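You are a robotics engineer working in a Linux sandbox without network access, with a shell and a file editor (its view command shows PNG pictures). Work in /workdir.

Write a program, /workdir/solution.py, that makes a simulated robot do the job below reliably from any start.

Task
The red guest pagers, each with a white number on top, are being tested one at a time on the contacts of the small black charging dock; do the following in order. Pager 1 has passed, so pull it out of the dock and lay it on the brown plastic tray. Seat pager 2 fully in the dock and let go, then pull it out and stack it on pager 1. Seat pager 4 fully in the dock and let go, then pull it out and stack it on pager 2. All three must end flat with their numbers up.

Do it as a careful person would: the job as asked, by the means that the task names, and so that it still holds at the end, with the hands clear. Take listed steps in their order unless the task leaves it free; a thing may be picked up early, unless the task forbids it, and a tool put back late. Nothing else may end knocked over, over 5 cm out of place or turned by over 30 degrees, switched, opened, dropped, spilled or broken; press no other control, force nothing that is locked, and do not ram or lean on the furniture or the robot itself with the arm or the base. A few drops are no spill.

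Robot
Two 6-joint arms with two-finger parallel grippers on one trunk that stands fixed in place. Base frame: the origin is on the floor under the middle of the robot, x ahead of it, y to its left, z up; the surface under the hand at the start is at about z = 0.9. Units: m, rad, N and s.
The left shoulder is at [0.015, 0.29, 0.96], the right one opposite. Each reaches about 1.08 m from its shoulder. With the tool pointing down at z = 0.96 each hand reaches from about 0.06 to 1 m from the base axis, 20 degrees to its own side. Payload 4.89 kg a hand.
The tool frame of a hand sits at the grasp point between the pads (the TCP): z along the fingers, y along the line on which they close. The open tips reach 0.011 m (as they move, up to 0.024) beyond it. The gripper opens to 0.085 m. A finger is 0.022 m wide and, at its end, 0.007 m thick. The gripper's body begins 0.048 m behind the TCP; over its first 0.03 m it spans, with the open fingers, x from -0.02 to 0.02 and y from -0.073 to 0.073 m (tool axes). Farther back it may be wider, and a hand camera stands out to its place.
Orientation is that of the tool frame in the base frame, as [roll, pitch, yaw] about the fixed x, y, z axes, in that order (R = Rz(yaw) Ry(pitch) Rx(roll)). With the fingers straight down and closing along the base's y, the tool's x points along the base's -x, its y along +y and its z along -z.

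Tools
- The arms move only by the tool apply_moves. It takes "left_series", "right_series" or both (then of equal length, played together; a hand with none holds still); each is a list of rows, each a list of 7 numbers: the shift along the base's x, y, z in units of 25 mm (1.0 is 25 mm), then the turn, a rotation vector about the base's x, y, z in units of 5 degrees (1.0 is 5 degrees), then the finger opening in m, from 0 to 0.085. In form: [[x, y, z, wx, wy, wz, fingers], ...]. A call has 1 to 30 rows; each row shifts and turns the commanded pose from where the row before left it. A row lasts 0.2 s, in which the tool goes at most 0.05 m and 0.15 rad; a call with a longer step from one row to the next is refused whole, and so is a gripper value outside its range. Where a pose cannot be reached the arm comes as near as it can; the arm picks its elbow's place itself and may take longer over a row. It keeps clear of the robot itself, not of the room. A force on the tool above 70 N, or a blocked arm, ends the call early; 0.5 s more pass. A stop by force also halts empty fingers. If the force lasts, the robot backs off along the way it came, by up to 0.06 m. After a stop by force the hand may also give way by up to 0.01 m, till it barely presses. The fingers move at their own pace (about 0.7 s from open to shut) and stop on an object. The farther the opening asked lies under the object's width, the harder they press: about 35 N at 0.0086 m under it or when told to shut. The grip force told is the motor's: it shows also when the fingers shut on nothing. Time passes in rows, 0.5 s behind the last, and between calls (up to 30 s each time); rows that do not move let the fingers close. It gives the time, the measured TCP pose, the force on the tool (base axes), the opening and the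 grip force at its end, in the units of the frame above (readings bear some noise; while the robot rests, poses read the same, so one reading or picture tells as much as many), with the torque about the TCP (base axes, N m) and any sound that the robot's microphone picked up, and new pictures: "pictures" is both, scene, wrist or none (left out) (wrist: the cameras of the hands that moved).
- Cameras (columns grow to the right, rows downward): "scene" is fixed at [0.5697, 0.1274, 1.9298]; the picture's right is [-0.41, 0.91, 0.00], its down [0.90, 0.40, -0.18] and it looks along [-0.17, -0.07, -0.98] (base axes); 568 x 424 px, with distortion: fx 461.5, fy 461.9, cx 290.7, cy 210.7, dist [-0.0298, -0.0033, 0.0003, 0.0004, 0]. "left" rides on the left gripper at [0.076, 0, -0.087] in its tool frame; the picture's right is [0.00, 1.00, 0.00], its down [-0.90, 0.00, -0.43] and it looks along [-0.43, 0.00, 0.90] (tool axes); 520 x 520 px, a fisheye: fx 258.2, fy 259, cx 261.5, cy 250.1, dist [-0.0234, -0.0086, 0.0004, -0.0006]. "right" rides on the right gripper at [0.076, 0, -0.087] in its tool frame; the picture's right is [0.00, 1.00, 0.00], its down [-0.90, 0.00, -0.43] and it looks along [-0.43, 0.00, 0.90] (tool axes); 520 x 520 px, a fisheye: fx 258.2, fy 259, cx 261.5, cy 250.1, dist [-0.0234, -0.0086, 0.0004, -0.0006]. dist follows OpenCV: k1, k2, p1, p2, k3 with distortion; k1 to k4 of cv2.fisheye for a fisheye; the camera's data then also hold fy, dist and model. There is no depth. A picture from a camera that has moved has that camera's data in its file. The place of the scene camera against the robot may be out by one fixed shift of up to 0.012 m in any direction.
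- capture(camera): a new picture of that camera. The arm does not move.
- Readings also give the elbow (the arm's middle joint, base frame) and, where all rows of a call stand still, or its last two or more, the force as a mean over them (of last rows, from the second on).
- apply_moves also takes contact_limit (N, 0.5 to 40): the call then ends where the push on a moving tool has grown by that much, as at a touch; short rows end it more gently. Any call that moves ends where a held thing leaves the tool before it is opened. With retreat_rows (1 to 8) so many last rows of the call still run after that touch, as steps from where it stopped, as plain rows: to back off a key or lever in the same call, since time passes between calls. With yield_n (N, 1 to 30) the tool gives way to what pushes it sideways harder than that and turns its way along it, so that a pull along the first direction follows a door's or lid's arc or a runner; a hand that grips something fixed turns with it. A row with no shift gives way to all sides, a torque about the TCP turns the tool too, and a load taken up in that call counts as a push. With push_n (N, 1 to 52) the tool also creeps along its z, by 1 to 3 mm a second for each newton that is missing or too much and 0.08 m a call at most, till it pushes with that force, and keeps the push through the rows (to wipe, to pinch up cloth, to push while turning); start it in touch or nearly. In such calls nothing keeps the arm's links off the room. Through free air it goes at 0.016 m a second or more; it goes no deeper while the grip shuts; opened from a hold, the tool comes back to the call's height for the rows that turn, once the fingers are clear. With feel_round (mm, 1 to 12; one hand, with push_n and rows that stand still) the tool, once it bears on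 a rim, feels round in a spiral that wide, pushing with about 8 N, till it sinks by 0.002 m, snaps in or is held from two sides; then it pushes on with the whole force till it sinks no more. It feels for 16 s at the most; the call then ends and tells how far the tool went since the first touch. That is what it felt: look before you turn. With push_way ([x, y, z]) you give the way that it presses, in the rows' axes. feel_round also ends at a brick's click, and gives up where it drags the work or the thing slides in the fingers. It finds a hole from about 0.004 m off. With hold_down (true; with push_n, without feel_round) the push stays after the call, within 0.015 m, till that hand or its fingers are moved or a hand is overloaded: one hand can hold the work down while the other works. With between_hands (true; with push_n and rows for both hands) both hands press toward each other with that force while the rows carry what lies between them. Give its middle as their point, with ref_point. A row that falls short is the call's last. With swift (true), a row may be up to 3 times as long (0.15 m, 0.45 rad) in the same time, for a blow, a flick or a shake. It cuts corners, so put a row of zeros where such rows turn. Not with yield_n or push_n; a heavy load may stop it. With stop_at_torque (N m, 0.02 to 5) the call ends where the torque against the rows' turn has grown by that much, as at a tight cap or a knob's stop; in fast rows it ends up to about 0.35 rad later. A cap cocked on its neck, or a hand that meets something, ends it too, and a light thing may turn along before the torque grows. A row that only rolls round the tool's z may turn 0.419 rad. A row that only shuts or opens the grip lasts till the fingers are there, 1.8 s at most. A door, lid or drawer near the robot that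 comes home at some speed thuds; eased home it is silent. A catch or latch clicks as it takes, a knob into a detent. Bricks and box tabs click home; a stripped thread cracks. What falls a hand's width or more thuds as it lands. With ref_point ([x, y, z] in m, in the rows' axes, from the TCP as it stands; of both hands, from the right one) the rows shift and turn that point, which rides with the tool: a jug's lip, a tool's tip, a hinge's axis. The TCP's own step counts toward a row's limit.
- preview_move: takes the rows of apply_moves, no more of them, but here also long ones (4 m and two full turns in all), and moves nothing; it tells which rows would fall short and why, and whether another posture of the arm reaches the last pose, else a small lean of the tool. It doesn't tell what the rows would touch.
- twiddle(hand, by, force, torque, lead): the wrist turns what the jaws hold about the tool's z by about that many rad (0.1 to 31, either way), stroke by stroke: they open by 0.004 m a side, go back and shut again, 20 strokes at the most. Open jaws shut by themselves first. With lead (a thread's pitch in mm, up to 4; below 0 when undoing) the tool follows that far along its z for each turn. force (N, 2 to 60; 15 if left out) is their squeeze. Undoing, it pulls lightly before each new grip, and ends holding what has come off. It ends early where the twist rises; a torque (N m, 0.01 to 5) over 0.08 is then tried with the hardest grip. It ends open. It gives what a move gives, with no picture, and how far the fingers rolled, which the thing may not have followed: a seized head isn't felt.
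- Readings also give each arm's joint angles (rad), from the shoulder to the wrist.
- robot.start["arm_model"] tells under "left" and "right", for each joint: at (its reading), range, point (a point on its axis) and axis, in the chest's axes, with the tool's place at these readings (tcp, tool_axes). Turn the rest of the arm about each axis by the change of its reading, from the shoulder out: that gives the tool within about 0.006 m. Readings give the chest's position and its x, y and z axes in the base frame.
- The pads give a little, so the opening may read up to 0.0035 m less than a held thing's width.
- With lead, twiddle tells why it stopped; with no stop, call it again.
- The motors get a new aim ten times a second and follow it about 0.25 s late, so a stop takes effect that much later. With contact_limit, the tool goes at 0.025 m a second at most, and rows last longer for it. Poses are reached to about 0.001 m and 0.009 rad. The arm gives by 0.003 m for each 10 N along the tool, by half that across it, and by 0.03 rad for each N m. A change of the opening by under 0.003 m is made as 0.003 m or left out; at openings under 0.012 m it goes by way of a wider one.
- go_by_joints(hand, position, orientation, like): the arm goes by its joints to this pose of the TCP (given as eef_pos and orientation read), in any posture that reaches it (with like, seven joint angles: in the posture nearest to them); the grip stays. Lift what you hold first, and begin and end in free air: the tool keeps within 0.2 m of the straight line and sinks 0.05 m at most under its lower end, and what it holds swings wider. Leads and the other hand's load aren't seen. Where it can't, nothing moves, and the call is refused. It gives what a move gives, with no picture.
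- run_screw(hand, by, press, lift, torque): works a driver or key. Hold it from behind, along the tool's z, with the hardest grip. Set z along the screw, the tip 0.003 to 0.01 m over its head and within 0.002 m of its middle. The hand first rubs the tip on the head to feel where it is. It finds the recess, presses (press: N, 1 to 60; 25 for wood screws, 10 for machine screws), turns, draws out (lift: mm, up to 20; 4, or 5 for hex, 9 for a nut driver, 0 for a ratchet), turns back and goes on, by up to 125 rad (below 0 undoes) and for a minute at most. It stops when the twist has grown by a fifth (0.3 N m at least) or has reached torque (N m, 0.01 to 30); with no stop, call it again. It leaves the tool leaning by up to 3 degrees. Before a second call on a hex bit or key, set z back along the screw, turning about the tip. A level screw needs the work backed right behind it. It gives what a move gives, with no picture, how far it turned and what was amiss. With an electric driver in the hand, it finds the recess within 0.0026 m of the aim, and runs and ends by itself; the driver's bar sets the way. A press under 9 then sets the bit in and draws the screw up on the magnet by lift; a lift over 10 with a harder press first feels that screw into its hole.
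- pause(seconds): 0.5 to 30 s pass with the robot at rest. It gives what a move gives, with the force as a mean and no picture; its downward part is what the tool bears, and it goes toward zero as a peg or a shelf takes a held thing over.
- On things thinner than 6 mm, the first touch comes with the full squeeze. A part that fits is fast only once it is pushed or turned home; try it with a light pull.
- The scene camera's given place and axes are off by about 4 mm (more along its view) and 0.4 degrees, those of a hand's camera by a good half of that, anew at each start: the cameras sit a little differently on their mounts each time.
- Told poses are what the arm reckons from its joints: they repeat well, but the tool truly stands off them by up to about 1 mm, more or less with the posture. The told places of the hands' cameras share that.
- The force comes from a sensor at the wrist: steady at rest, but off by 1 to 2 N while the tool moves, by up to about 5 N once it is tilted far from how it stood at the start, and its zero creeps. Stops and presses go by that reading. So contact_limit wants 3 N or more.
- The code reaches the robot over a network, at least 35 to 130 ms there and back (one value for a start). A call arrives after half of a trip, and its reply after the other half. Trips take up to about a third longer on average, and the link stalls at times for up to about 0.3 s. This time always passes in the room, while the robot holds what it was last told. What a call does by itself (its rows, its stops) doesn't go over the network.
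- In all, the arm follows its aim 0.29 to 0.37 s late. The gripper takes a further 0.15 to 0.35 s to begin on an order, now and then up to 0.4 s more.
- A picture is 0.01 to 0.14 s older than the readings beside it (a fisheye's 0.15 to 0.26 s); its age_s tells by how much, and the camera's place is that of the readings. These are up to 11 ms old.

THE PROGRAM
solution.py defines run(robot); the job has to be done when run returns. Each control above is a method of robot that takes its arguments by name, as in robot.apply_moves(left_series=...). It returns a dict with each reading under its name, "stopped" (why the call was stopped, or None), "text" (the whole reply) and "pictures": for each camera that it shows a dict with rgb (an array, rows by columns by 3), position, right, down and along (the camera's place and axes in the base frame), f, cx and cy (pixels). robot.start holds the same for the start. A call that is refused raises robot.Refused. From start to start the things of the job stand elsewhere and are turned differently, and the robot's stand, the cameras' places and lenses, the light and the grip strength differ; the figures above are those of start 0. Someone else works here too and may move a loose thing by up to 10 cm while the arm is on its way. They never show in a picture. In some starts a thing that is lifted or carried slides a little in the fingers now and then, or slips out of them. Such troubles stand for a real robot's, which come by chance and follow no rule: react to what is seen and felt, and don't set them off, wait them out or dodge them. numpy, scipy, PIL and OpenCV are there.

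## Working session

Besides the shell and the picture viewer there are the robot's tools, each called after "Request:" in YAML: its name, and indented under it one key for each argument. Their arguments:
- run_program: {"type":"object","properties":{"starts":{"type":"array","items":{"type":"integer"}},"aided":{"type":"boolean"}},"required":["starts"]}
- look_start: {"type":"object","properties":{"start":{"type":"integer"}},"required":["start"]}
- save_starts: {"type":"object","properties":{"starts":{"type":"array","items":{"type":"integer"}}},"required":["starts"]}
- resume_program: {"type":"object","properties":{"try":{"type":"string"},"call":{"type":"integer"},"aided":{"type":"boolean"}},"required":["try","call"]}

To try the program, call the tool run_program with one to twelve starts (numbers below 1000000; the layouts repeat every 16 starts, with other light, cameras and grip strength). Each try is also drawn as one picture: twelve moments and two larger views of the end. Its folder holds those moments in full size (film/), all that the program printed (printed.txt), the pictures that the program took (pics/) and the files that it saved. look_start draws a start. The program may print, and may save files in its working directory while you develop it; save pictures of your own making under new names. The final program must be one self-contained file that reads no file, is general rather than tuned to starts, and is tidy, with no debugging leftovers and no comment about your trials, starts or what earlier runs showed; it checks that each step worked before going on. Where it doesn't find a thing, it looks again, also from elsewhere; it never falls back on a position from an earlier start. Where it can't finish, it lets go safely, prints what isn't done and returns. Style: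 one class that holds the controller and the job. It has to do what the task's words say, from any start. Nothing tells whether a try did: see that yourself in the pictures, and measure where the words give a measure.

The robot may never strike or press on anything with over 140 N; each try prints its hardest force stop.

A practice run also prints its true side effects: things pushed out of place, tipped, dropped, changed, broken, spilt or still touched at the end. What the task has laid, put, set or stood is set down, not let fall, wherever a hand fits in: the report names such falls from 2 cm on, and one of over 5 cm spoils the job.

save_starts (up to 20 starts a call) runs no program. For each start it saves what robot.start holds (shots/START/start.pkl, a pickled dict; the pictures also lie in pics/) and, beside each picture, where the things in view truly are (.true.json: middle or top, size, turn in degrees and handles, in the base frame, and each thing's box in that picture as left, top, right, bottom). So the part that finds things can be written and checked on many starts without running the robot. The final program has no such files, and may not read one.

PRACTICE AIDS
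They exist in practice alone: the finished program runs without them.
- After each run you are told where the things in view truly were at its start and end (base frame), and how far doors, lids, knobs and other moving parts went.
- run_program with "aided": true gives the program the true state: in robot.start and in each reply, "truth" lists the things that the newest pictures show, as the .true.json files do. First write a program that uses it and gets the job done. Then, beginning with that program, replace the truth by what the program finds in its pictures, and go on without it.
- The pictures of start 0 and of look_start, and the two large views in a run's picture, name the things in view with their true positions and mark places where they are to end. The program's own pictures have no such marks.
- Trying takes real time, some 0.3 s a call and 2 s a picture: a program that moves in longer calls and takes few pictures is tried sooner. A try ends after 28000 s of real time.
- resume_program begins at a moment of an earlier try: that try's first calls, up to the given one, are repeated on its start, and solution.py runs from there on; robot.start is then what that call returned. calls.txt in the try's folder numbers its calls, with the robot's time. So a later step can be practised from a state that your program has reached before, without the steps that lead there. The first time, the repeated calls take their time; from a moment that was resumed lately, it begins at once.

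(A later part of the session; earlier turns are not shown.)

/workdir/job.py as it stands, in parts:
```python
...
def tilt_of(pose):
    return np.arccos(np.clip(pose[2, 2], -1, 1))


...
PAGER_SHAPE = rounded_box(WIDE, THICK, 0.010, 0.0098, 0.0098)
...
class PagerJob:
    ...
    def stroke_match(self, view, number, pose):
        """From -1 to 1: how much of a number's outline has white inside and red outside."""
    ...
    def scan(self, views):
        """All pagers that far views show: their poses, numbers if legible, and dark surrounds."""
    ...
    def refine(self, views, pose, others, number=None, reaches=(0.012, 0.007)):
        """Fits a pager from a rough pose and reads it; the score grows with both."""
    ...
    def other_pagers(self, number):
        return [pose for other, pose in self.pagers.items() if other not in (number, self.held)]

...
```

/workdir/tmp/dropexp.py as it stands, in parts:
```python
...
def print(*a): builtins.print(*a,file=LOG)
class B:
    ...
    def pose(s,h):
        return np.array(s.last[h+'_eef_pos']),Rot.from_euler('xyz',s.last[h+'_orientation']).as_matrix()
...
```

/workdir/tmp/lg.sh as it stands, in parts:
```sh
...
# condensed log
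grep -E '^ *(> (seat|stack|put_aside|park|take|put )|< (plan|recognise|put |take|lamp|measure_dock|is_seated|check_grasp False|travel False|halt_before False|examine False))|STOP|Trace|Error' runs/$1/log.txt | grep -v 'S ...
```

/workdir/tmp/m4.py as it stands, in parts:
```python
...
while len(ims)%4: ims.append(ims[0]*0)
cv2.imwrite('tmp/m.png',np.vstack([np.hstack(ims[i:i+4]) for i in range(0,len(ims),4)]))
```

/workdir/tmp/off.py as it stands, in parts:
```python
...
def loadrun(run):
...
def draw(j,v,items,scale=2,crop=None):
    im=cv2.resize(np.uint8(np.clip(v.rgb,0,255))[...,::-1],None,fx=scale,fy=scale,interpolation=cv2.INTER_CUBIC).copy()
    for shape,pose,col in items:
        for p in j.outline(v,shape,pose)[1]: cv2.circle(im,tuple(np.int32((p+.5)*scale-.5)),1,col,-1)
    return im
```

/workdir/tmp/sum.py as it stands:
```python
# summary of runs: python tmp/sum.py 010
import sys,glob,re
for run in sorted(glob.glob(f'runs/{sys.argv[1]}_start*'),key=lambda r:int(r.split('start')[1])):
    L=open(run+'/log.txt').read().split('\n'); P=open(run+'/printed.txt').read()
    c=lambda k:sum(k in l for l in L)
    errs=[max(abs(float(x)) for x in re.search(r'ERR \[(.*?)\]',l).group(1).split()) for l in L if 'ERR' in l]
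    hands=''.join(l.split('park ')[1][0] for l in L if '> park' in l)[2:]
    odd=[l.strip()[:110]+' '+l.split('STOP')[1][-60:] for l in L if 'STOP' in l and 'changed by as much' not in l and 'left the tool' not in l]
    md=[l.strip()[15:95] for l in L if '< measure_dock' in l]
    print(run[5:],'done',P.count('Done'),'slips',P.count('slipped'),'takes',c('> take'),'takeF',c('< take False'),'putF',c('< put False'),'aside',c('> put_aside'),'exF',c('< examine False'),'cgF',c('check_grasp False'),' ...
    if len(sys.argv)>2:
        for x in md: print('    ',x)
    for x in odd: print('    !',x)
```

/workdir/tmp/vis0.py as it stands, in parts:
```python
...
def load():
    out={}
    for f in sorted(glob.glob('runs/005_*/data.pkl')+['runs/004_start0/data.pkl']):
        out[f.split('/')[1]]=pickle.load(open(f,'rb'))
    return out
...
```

```bash
cd /workdir; python tmp/sum.py 010 v
```

```text
010_start0 done 5 slips 0 takes 5 takeF 0 putF 0 aside 0 exF 0 cgF 0 seatF 0 travF 0 parks r maxerr 3.8 time 156.8 calls 105 pics 36
     P(0.7679 -0.0403 0.9125 y-0.1 t0.0) sight -0.0021 lamp True level 0.9000 (0.1s)
010_start2 done 5 slips 3 takes 8 takeF 0 putF 1 aside 0 exF 0 cgF 1 seatF 0 travF 3 parks r maxerr 2.3 time 203.3 calls 142 pics 47
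     P(0.8182 -0.0907 0.9125 y-0.1 t0.0) sight -0.0031 lamp True level 0.9000 (0.1s)
010_start4 done 5 slips 0 takes 5 takeF 0 putF 0 aside 0 exF 0 cgF 0 seatF 0 travF 0 parks r maxerr 5.1 time 166.2 calls 104 pics 36
     P(0.7635 -0.0414 0.9125 y-0.5 t0.0) sight 0.0033 lamp True level 0.9000 (0.1s)
010_start5 done 5 slips 2 takes 7 takeF 1 putF 0 aside 0 exF 0 cgF 0 seatF 0 travF 1 parks r maxerr 4.5 time 199.6 calls 128 pics 43
     P(0.7671 -0.0413 0.9125 y-0.1 t0.0) sight -0.0017 lamp True level 0.9000 (0.1s)
010_start6 done 5 slips 5 takes 10 takeF 0 putF 0 aside 0 exF 1 cgF 0 seatF 0 travF 5 parks rl maxerr 4.1 time 255.4 calls 169 pics 54
     P(0.8162 0.0091 0.9125 y-0.3 t0.0) sight -0.0023 lamp True level 0.9000 (0.1s)
010_start7 done 4 slips 2 takes 21 takeF 13 putF 2 aside 1 exF 1 cgF 0 seatF 0 travF 4 parks r maxerr 6.2 time 392.6 calls 247 pics 98
     P(0.7653 -0.0417 0.9125 y-0.1 t0.0) sight -0.0044 lamp True level 0.9000 (0.1s)
010_start8 done 5 slips 0 takes 5 takeF 0 putF 0 aside 0 exF 0 cgF 0 seatF 0 travF 0 parks rl maxerr 4.4 time 181.9 calls 110 pics 37
     P(0.7669 0.0111 0.9125 y-0.2 t0.0) sight -0.0014 lamp True level 0.9000 (0.1s)
     P(0.7721 0.0112 0.9125 y0.5 t0.0) sight 0.0027 lamp True level 0.9000 (0.1s)
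010_start15 done 5 slips 0 takes 5 takeF 0 putF 0 aside 0 exF 0 cgF 1 seatF 0 travF 0 parks rl maxerr 3.6 time 197.2 calls 112 pics 38
     P(0.7670 0.0074 0.9125 y-0.2 t0.0) sight -0.0014 lamp True level 0.9000 (0.1s)
     P(0.7672 0.0077 0.9125 y-0.1 t0.0) sight 0.0006 lamp True level 0.9000 (0.2s)
```

```bash
cd /workdir; awk '/> stack \[1, 2, 4\]/{f=1} f' runs/010_start7/log.txt | sed -E 's/^ +//; s/pose=//; s/number=/n/; s/share=/s/; s/score=[0-9.]*//; s/\([0-9.]+s\)//; s/rows=//' | grep -vE '^< travel True|in_place|^> (find|fetch)|lim=None.*o 0.085' | cut -c1-200 | sed -n '12,120p'
```

```text
< recognise {P(0.7668 -0.0424 0.9210 y-0.1 t0.0) n4 s0.942 } ERR [-1.2 -2.4  0. ] yaw -0.1 
#104 t=149.9 right 8 lim=5 -> [0.7674, -0.0432, 0.942] F [0.3, -0.7, 0.8] o 0.0852 0.1  
#105 t=151.6 right 2 lim=None -> [0.7674, -0.0433, 0.9423] F [0.7, -1.1, 1.8] o 0.072 33.4  
#106 capture right [([0.426, 0.227, 0.916], 30.0, 0), ([0.422, 0.232, 0.94], -60.0, 0), ([0.768, -0.043, 0.922], 0.0, 0), ([0.62, 0.12, 0.912], 90.0, 0)]
< check_grasp True pager in tool [2.25, -1.874, 18.485] at P(0.7651 -0.0451 0.9238 y-0.2 t0.1) 
#107 t=153.5 right 5 lim=None -> [0.767, -0.0426, 0.9697] F [0.7, -1.3, -1.1] o 0.072 32.8  
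< take True  
< fetch True  
> lay_on_stack [1, 2]
> halt_before
> travel T(0.4693 0.1502 0.9675 y-60 l0)
#108 t=158.2 right 20 lim=None -> [0.4699, 0.1498, 0.966] F [0.0, -0.8, -0.1] o 0.072 34.0  
< halt_before True  
#109 capture right [([0.426, 0.227, 0.916], 30.0, 0), ([0.422, 0.232, 0.94], -60.0, 0), ([0.47, 0.149, 0.945], -60.0, 0), ([0.62, 0.12, 0.912], 90.0, 0)]
< recognise {P(0.4198 0.2332 0.9400 y-60.6 t0.0) n2 s0.792 } ERR [-2.2  1.2  0. ] yaw -0.6 
> put P(0.4198 0.2332 0.9640 y29.4 t0.0) 0.012
> travel T(0.4209 0.2360 0.9945 y29 l0)
#110 t=161.9 right 18 lim=None -> [0.4372, 0.2081, 0.9942] F [0.0, -1.6, 1.3] o 0.0624 0.4 STOP stopped in row 12 (right hand): the held thing left the tool; the commanded pose is now the measured one
< travel False  
#111 t=163.4 right 4 lim=None -> [0.4371, 0.2079, 1.024] F [0.7, -0.7, 0.2] o 0.0621 0.1  
< put False  
< lay_on_stack False  
< plan {cost=93.809 hand=right grasp=T(-0.0000 -0.0160 0.0232 y-90 l10)}  
> examine P(0.4350 0.2062 0.9120 y0.8 t0.0) 4
> travel T(0.4800 0.2068 0.9770 y1 l0)
#114 capture right [([0.426, 0.227, 0.916], 30.0, 0), ([0.422, 0.232, 0.94], -60.0, 0), ([0.438, 0.206, 0.964], 0.0, 0), ([0.62, 0.12, 0.912], 90.0, 0)]
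< recognise {P(0.4364 0.2042 0.9640 y0.6 t0.0) n4 s0.699 } ERR [-1.6 -1.8  0. ] yaw 0.6 
< examine True  
< plan {cost=0.524 hand=right grasp=T(0.0000 0.0000 0.0130 y0 l0)}  
> take 4 T(0.0000 0.0000 0.0130 y0 l0)
> travel T(0.4364 0.2042 1.0090 y1 l0)
#116 capture right [([0.426, 0.227, 0.916], 30.0, 0), ([0.422, 0.232, 0.94], -60.0, 0), ([0.438, 0.206, 0.964], 0.0, 0), ([0.62, 0.12, 0.912], 90.0, 0)]
< recognise {P(0.4366 0.2040 0.9640 y-0.2 t0.0) n4 s0.872 } ERR [-1.4 -2.   0. ] yaw -0.2 
#117 t=171.5 right 7 lim=5 -> [0.4366, 0.2038, 0.9761] F [0.6, -1.0, 0.2] o 0.0852 0.2  
#118 t=173.0 right 2 lim=None -> [0.4366, 0.2038, 0.9762] F [0.7, -0.9, 0.4] o 0.072 32.9  
#119 capture right [([0.426, 0.227, 0.916], 30.0, 0), ([0.422, 0.232, 0.94], -60.0, 0), ([0.438, 0.204, 0.964], 0.0, 0), ([0.62, 0.12, 0.912], 90.0, 0)]
< check_grasp True pager in tool [0.063, -2.146, 11.8] at P(0.4365 0.2016 0.9644 y-0.3 t0.2) 
#120 t=174.7 right 4 lim=None -> [0.4366, 0.2037, 0.9886] F [0.5, -1.5, -0.8] o 0.072 32.8  
< take True  
< fetch True  
> lay_on_stack [1, 2]
> halt_before
> travel T(0.4972 0.2793 0.9608 y29 l0)
#121 t=176.8 right 7 lim=None -> [0.497, 0.2796, 0.9863] F [0.7, -1.0, -0.3] o 0.072 32.8  
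#122 t=178.5 right 1 lim=6 -> [0.4971, 0.2794, 0.9603] F [0.1, -1.6, 0.2] o 0.072 33.6  
< halt_before True  
#123 capture right [([0.426, 0.227, 0.916], 30.0, 0), ([0.422, 0.232, 0.94], -60.0, 0), ([0.498, 0.279, 0.935], 29.0, 17), ([0.62, 0.12, 0.912], 90.0, 0)]
< recognise {P(0.4209 0.2287 0.9400 y-60.2 t0.0) n2 s0.950 } ERR [-1.1 -3.3  0. ] yaw -0.2 
> put P(0.4209 0.2287 0.9640 y29.8 t0.0) 0.012
> travel T(0.4199 0.2306 0.9878 y30 l0)
#124 t=181.3 right 9 lim=None -> [0.419, 0.2309, 0.9875] F [0.6, -1.4, 0.5] o 0.072 33.2  
#125 capture right [([0.426, 0.227, 0.916], 30.0, 0), ([0.385, 0.2, 0.94], -48.0, 1), ([0.42, 0.231, 0.962], 29.0, 17), ([0.62, 0.12, 0.912], 90.0, 0)]
< check_grasp True pager in tool [1.195, -2.455, 24.661] at P(0.4192 0.2282 0.9628 y29.7 t12.1) 
#126 t=183.0 right 4 lim=None -> [0.4159, 0.2292, 0.998] F [0.9, -0.5, 0.1] o 0.072 32.7  
#127 t=184.4 right 5 lim=5 -> [0.4162, 0.2294, 0.9928] F [1.2, -0.9, 2.4] o 0.072 33.4 STOP stopped in row 4 (right hand): the force on the tool changed by as much as was asked; the commanded pose now
#128 t=185.8 right 4 lim=9 -> [0.4168, 0.2293, 0.9918] F [1.4, -0.1, 3.1] o 0.072 33.0 STOP stopped in row 4 (right hand): the force on the tool changed by as much as was asked; the commanded pose now
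< put True  
< lay_on_stack True  
> examine P(0.4209 0.2287 0.9640 y29.8 t0.0) 4
> travel T(0.4600 0.2511 1.0290 y30 l0)
#132 capture right [([0.426, 0.227, 0.916], 30.0, 0), ([0.379, 0.191, 0.931], -59.0, 25), ([0.426, 0.234, 0.954], 32.0, 25), ([0.62, 0.12, 0.912], 90.0, 0)]
< recognise {P(0.4249 0.2333 0.9478 y30.6 t19.6) nNone s0.919 } ERR [-1.1 -0.7 -6.2] yaw -1.4 
> travel T(0.4249 0.2333 1.0128 y-90 l0)
#134 capture right [([0.426, 0.227, 0.916], 30.0, 0), ([0.379, 0.191, 0.931], -59.0, 25), ([0.426, 0.234, 0.954], 32.0, 25), ([0.62, 0.12, 0.912], 90.0, 0)]
< recognise {P(0.4239 0.2355 0.9520 y31.1 t26.1) n4 s0.644 } ERR [-2.1  1.5 -2. ] yaw -0.9 
< examine True  
> examine P(0.4239 0.2355 0.9520 y31.1 t26.1) 4
> travel T(0.4624 0.2587 1.0170 y31 l0)
#136 capture right [([0.426, 0.227, 0.916], 30.0, 0), ([0.379, 0.191, 0.931], -59.0, 25), ([0.426, 0.234, 0.954], 32.0, 25), ([0.62, 0.12, 0.912], 90.0, 0)]
< recognise {P(0.3774 0.1879 0.9298 y-58.9 t23.6) n2 s0.872 } ERR [-1.6 -3.1 -1.2] yaw 0.1 
> travel T(0.3774 0.1879 0.9948 y45 l0)
#138 t=203.9 right 1 lim=6 -> [0.3782, 0.1869, 0.9944] F [0.4, -1.0, 1.4] o 0.0852 0.0  
#139 capture right [([0.426, 0.227, 0.916], 30.0, 0), ([0.379, 0.191, 0.931], -59.0, 25), ([0.426, 0.234, 0.954], 32.0, 25), ([0.62, 0.12, 0.912], 90.0, 0)]
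< recognise {P(0.3780 0.1884 0.9316 y-58.3 t23.7) n2 s0.762 } ERR [-1.  -2.6  0.6] yaw 0.7 
< examine False  
> examine P(0.4561 0.2697 0.9120 y60.9 t0.0) 4
> travel T(0.4954 0.2478 0.9770 y-29 l0)
#141 capture right [([0.431, 0.23, 0.916], 31.0, 0), ([0.38, 0.192, 0.929], -59.0, 23), ([0.439, 0.242, 0.94], 31.0, 0), ([0.62, 0.12, 0.912], 90.0, 0)]
< recognise {P(0.4353 0.2411 0.9400 y30.5 t0.0) n4 s0.957 } ERR [-3.7 -0.9  0. ] yaw -0.5 
< examine True  
< plan {cost=3.563 hand=right grasp=T(0.0000 0.0000 0.0130 y0 l0)}  
> take 4 T(0.0000 0.0000 0.0130 y0 l0)
> travel T(0.4353 0.2411 0.9850 y31 l0)
#143 capture right [([0.431, 0.23, 0.916], 31.0, 0), ([0.38, 0.192, 0.929], -59.0, 23), ([0.439, 0.242, 0.94], 31.0, 0), ([0.62, 0.12, 0.912], 90.0, 0)]
< recognise {P(0.4380 0.2398 0.9400 y30.9 t0.0) n4 s0.841 } ERR [-1.  -2.2  0. ] yaw -0.1 
#144 t=213.1 right 7 lim=5 -> [0.4383, 0.2385, 0.9523] F [0.0, -1.0, 0.6] o 0.0852 0.1  
#145 t=214.6 right 2 lim=None -> [0.4384, 0.2386, 0.9527] F [0.2, -1.5, 2.0] o 0.072 33.2  
#146 capture right [([0.431, 0.23, 0.916], 31.0, 0), ([0.38, 0.192, 0.929], -59.0, 23), ([0.441, 0.24, 0.94], 32.0, 0), ([0.62, 0.12, 0.912], 90.0, 0)]
< check_grasp True pager in tool [-0.794, -1.602, 11.922] at P(0.4399 0.2376 0.9408 y31.3 t0.2) 
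#147 t=216.2 right 4 lim=None -> [0.4384, 0.2385, 0.9642] F [0.8, -1.2, -0.5] o 0.072 33.0  
< take True  
< fetch True  
> lay_on_stack [1, 2]
> halt_before
> travel T(0.4406 0.2295 0.9596 y32 l24)
#148 t=218.5 right 8 lim=None -> [0.4403, 0.2283, 0.997] F [1.7, 0.3, -0.2] o 0.072 32.9  
#149 t=220.9 right 2 lim=6 -> [0.4406, 0.2288, 0.9641] F [1.6, -1.1, 2.2] o 0.072 32.7 STOP stopped in row 2 (right hand): the force on the tool changed by as much as was asked; the commanded pose now
< travel False  
< halt_before True  
#150 capture right [([0.431, 0.23, 0.916], 31.0, 0), ([0.38, 0.192, 0.929], -59.0, 23), ([0.447, 0.233, 0.953], 32.0, 23), ([0.62, 0.12, 0.912], 90.0, 0)]
< recognise {P(0.3786 0.1887 0.9285 y-58.9 t23.4) n2 s0.862 } ERR [-1.4 -3.3 -0.5] yaw 0.1 
< lay_on_stack False  
> put_aside
> put P(0.5600 -0.0300 0.9120 y0.0 t0.0) 0.012
> travel T(0.5592 -0.0284 0.9359 y-0 l0)
#151 t=225.4 right 18 lim=None -> [0.559, -0.0284, 0.9351] F [0.4, -1.1, -0.6] o 0.072 32.4  
#152 capture right [([0.431, 0.23, 0.916], 31.0, 0), ([0.38, 0.192, 0.929], -59.0, 23), ([0.562, -0.028, 0.922], 0.0, 0), ([0.62, 0.12, 0.912], 90.0, 0)]
< check_grasp True pager in tool [-1.014, -2.155, 12.496] at P(0.5600 -0.0305 0.9226 y-0.1 t0.1) 
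#153 t=226.8 right 3 lim=None -> [0.5589, -0.0283, 0.9336] F [0.3, -1.2, -0.5] o 0.072 32.9  
```

```bash
cd /workdir; awk '/#153 /{f=1} f' runs/010_start7/log.txt | sed -E 's/^ +//; s/pose=//; s/number=/n/; s/share=/s/; s/score=[0-9.]*//; s/\([0-9.]+s\)//; s/rows=//; s/capture right .*/capture/' | grep -vE '^< travel True|in_place|^> (find|fetch)|lim=None.*o 0.085' | cut -c1-170 | sed -n '4,42p'
cat > tmp/slides.py <<'EOF'
import sys,glob,pickle,numpy as np
for run in sorted(glob.glob('runs/009_*')+glob.glob('runs/01*')):
    m=pickle.load(open(run+'/meta.pkl','rb')); out=[]; prev=None
    for d in m['views']:
        if not d['holding'] or not d['truth']: continue
        ps=[t for t in d['truth'] if t['name']=='guest pager' and 'centre' in t]
        t=min(ps,key=lambda t:np.linalg.norm(t['centre']-d['tool'][:3,3]+[0,0,.02]))
        r=(np.array(t['centre'])-d['tool'][:3,3])@d['tool'][:3,:3]*1000
        if 'take' in d['stack']: prev=r; out.append('|%.0f'%r[2]); continue
        if prev is not None and (np.abs(r-prev).max()>3.5 or t['tilt']>3): out.append('slide%s t%s'%((r-prev).round(),t['tilt']))
        prev=r
    print(run[5:],*out)
EOF
python tmp/slides.py
```

```text
> examine P(0.3780 0.1884 0.9316 y-58.3 t23.7) 2
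> travel T(0.4163 0.2120 0.9966 y32 l0)
#158 capture
< recognise {P(0.3790 0.1888 0.9290 y-59.1 t23.9) n2 s0.909 } ERR [-1.  -3.2  0. ] yaw -0.1 
> travel T(0.3790 0.1888 0.9940 y-90 l0)
#160 capture
< recognise {P(0.3794 0.1888 0.9268 y-59.0 t22.1) n2 s0.751 } ERR [-0.6 -3.2 -2.2] yaw -0.0 
< examine True  
#161 capture left [([0.431, 0.23, 0.916], 31.0, 0), ([0.38, 0.192, 0.929], -59.0, 23), ([0.562, -0.028, 0.912], 0.0, 0), ([0.62, 0.12, 0.912], 90.0, 0)]
#162 capture
#163 capture scene [([0.431, 0.23, 0.916], 31.0, 0), ([0.38, 0.192, 0.929], -59.0, 23), ([0.562, -0.028, 0.912], 0.0, 0), ([0.62, 0.12, 0.912], 90.0, 0)]
< find_tray True P(0.4300 0.2200 0.9040 y122.0 t0.0) 
< plan {cost=3.368 hand=right grasp=T(0.0000 0.0000 0.0130 y90 l0)}  
> examine P(0.3794 0.1888 0.9268 y-59.0 t22.1) 2
> travel T(0.4179 0.2120 0.9918 y31 l0)
#165 capture
< recognise {P(0.3787 0.1890 0.9291 y-59.3 t24.1) n2 s0.920 } ERR [-1.3 -3.   0.1] yaw -0.3 
> travel T(0.3504 0.2173 0.9941 y-45 l0)
#167 capture
< recognise {P(0.3785 0.1895 0.9263 y-59.2 t23.5) n2 s0.735 } ERR [-1.5 -2.5 -2.7] yaw -0.2 
< examine True  
< plan {cost=3.520 hand=right grasp=T(0.0000 0.0000 0.0130 y90 l0)}  
> take 2 T(0.0000 0.0000 0.0130 y90 l0)
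> travel T(0.3631 0.1802 0.9675 y31 l24)
#169 capture
< recognise {P(0.3830 0.1916 0.9274 y23.0 t18.5) nNone s0.686 } ERR [ 3.  -0.4 -1.6] yaw -8.0 
< take False  
< fetch False  
< plan {cost=5.629 hand=right grasp=T(0.0000 0.0000 0.0215 y0 l0)}  
> examine P(0.3830 0.1916 0.9274 y-67.0 t18.5) 2
> travel T(0.4244 0.2092 0.9924 y23 l0)
#171 capture
< recognise {P(0.3785 0.1892 0.9286 y-59.1 t23.8) n2 s0.898 } ERR [-1.5 -2.8 -0.4] yaw -0.1 
> travel T(0.3502 0.2175 0.9936 y-45 l0)
#173 capture
< recognise {P(0.3783 0.1896 0.9257 y-59.1 t23.4) n2 s0.773 } ERR [-1.7 -2.4 -3.3] yaw -0.1 
< examine True  
< plan {cost=3.509 hand=right grasp=T(0.0000 0.0000 0.0130 y90 l0)}  
> take 2 T(0.0000 0.0000 0.0130 y90 l0)
009_start1 |20 |21 |20 |20 |21
009_start3 |20 |22 |20 |22 |21
009_start9 |21 |22 |22 |21 |21 |22 |20
010_start0 |20 |17 |20 |21 |21
010_start15 |20 |22 |21 |20 |20
010_start2 |21 |21 |24 |20 |13 |20 |20 |13
010_start4 |20 |21 |20 |22 |21
010_start5 |20 |21 |22 |19 slide[ 0. -1.  5.] t1 |21 |20 |22
010_start6 |21 |22 |22 |21 |12 |18 |20 |11 |13 |13
010_start7 |20 |22 |21 |20 |22 |20 |12 slide[ 1. -1. 13.] t17 slide[-0.  0.  0.] t17 |13 slide[0. 0. 1.] t23 |11
010_start8 |21 |21 |22 |20 |20
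```

```bash
cd /workdir; cat > tmp/t1.py <<'EOF'
from off import *
j,M,view=loadrun('010_start7')
ims=[]
for c in (123,125,132,167,169,141):
    v=view(c); items=[]
    for n,p in j.pagers.items():
        if (p[:3,3]-v.eye)@v.axes[:,2]>.04: items.append((PAGER_SHAPE,p,(0,255,0) if n!=1 else (255,255,0)))
    im=draw(j,v,items,1); cv2.putText(im,str(c),(5,20),0,.6,(0,255,255),1); ims.append(im)
cv2.imwrite('tmp/m.png',np.vstack([np.hstack(ims[:3]),np.hstack(ims[3:])]))
v=view(169); p=j.pagers[2]
for n in (None,2):
    r=j.refine([v],p,j.other_pagers(2),n,(.006,.004)); print(r.pose[:3,3].round(4),np.degrees(tilt_of(r.pose)),r.number,r.share,r.score)
print(j.stroke_match(v,2,p))
EOF
python tmp/t1.py
```

```text
[0.3829 0.1911 0.928 ] 17.906595175059127 None 0.6785714285714286 0.6785714285714286
[0.3787 0.189  0.9285] 24.13361842542588 2 0.8539325842696629 1.763292158587595
0.74988955
```

View /workdir/tmp/m.png

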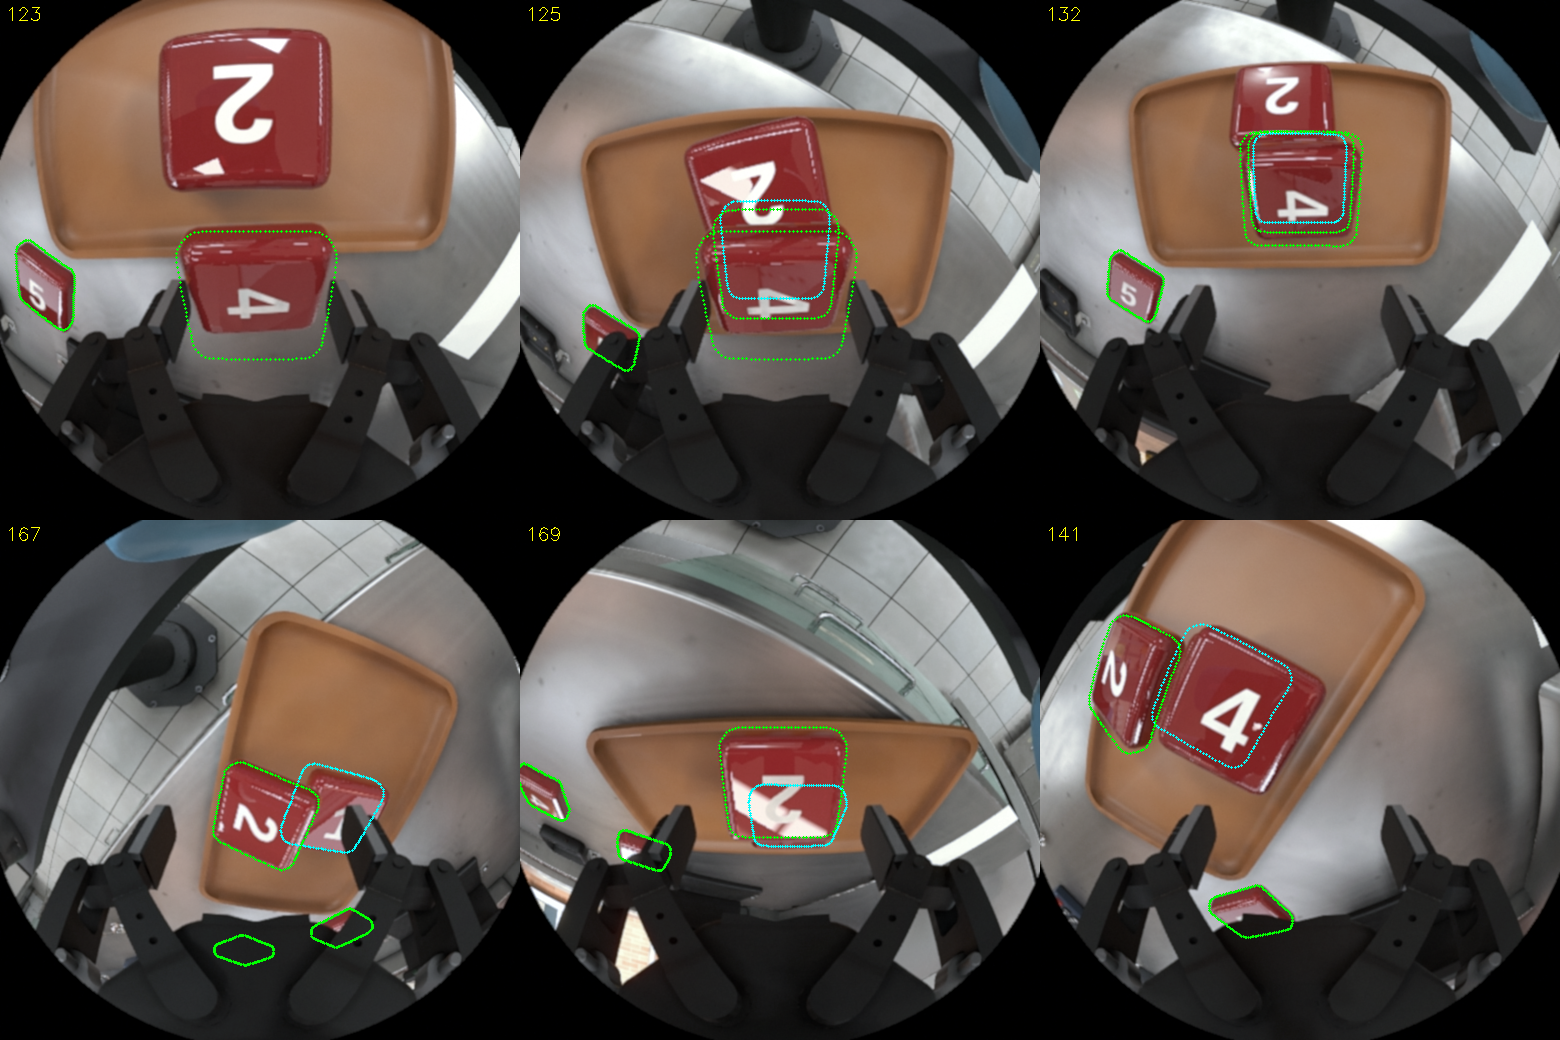

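```bash
cd /workdir
grep -nE "park|measure_dock|examine False|scan" runs/010_start6/log.txt | cut -c1-140; grep -B3 -A1 "check_grasp False" runs/010_start2/log.txt runs/010_start15/log.txt | cut -c22-260; grep -B8 "examine False" runs/010_start6/log.txt | cut -c1-230 | sed -E 's/^ +//'; grep -B6 "take False" runs/010_start5/log.txt | cut -c1-200 | sed -E 's/^ +//'
```

```text
2:  > park left
4:  > park right
11:  < scan [{pose=P(0.6484 -0.1697 0.9120 y63.8 t0.0) share=0.950 number=None match=0.000 dark=0.062}, {pose=P(0.6044 -0.0375 0.9120 y16.5 
12:  > park right
18:  > measure_dock
28:  < measure_dock P(0.8162 0.0091 0.9125 y-0.3 t0.0) sight -0.0023 lamp True level 0.9000 (0.1s)
139:      < examine False  (0.2s)
483:> park left
xt-        #133 t=188.2 right rows=9 lim=None -> [0.5251, 0.2459, 0.9874] F [0.5, -0.7, -0.6] o 0.0719 22.3  
xt-      < travel True  (0.0s)
xt-      #134 capture right [([0.526, 0.246, 0.916], 82.0, 0), ([0.525, 0.246, 0.94], 82.0, 0), ([0.525, 0.246, 0.974], -98.0, 1), ([0.67, 0.07, 0.912], 90.0, 0)]
xt:      < check_grasp False pager in tool [-0.166, -0.473, 11.794] at P(0.5252 0.2454 0.9756 y-98.6 t0.2) (0.0s)
xt-      #135 t=189.6 right rows=3 lim=None -> [0.5251, 0.2458, 0.9851] F [0.3, 0.5, -0.6] o 0.0719 22.5  

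txt-        #63 t=104.3 right rows=17 lim=None -> [0.4024, 0.3827, 0.9701] F [1.2, -0.1, -0.7] o 0.072 27.0  
txt-      < travel True  (0.0s)
txt-      #64 capture right [([0.405, 0.379, 0.916], 96.0, 0), ([0.403, 0.383, 0.95], -174.0, 0), ([0.523, -0.149, 0.912], 138.0, 0), ([0.62, 0.17, 0.912], 90.0, 0)]
txt:      < check_grasp False pager in tool [1.324, -2.34, 18.216] at P(0.4014 0.3802 0.9519 y-174.0 t0.1) (0.0s)
txt-      #65 t=106.0 right rows=3 lim=None -> [0.4026, 0.3829, 0.9679] F [0.4, -0.4, 0.1] o 0.072 26.2  
> fetch 2 fn
> find 2
> examine P(0.6484 -0.1697 0.9120 y63.8 t0.0) 2
> travel T(0.6802 -0.1379 0.9770 y45 l0)
#51 t=81.5 left rows=18 lim=None -> [0.6798, -0.138, 0.9767] F [-0.2, 0.0, -0.4] o 0.0852 0.1  
< travel True  (0.1s)
#52 capture left [([0.439, 0.291, 0.916], 104.0, 0), ([0.61, -0.036, 0.912], 17.0, 0), ([0.654, -0.169, 0.912], -26.0, 0)]
< recognise {pose=P(0.6542 -0.1700 0.9120 y-26.3 t0.0) number=4 share=1.000 score=1.984} ERR [ 0.2 -1.   0. ] yaw -0.3 (0.1s)
< examine False  (0.2s)
#103 t=159.2 right rows=2 lim=None -> [0.7694, -0.0416, 0.9423] F [-0.3, -0.1, 1.0] o 0.072 29.4  
#104 capture right [([0.491, 0.297, 0.916], 74.0, 0), ([0.49, 0.3, 0.94], 74.0, 0), ([0.77, -0.042, 0.922], 90.0, 0), ([0.62, 0.12, 0.912], 90.0, 0)]
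< check_grasp True pager in tool [0.676, -1.073, 18.27] at P(0.7688 -0.0427 0.9240 y89.7 t0.4) (0.0s)
#105 t=160.6 right rows=5 lim=None -> [0.7693, -0.0418, 0.9701] F [-0.2, -0.6, -0.1] o 0.062 0.1 STOP stopped in row 5 (right hand): the held thing left the tool; the commanded pose is now the m
#106 t=162.1 right rows=4 lim=None -> [0.769, -0.0419, 0.9999] F [-0.1, -0.2, -0.1] o 0.062 0.2  
#107 t=163.8 right rows=2 lim=None -> [0.769, -0.0419, 0.9999] F [0.0, -0.2, 0.0] o 0.0852 0.0  
< take False  (0.2s)
```

```bash
cd /workdir; cat > tmp/t1.py <<'EOF'
from off import *
j,M,view=loadrun('010_start6')
cs=sorted(M)[:4]; vs=[view(c) for c in cs]; print(cs,[v.camera for v in vs])
for v in vs:
    print(v.camera,[(f.pose[:2,3].round(2).tolist(),round(f.share,2),f.number,round(f.dark,2)) for f in j.scan([v])])
cv2.imwrite('tmp/m.png',np.hstack([cv2.copyMakeBorder(draw(j,v,[],1),0,520-v.rgb.shape[0],0,0,0) for v in vs[:3]]))
EOF
python tmp/t1.py | sed 's/np.float64//g'
```

```text
[3, 6, 11, 16] ['scene', 'right', 'left', 'left']
scene [([0.67, 0.17], (0.68), None, (0.0)), ([0.61, -0.04], (0.68), None, (0.0)), ([0.82, 0.01], (0.61), None, (1.0)), ([0.65, -0.17], (0.55), None, (0.06))]
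right [([0.65, -0.17], (0.95), None, (0.0)), ([0.6, -0.04], (0.87), None, (0.0))]
left [([0.82, 0.01], (0.54), None, (1.0))]
left [([0.82, 0.01], (0.67), None, (1.0))]
```

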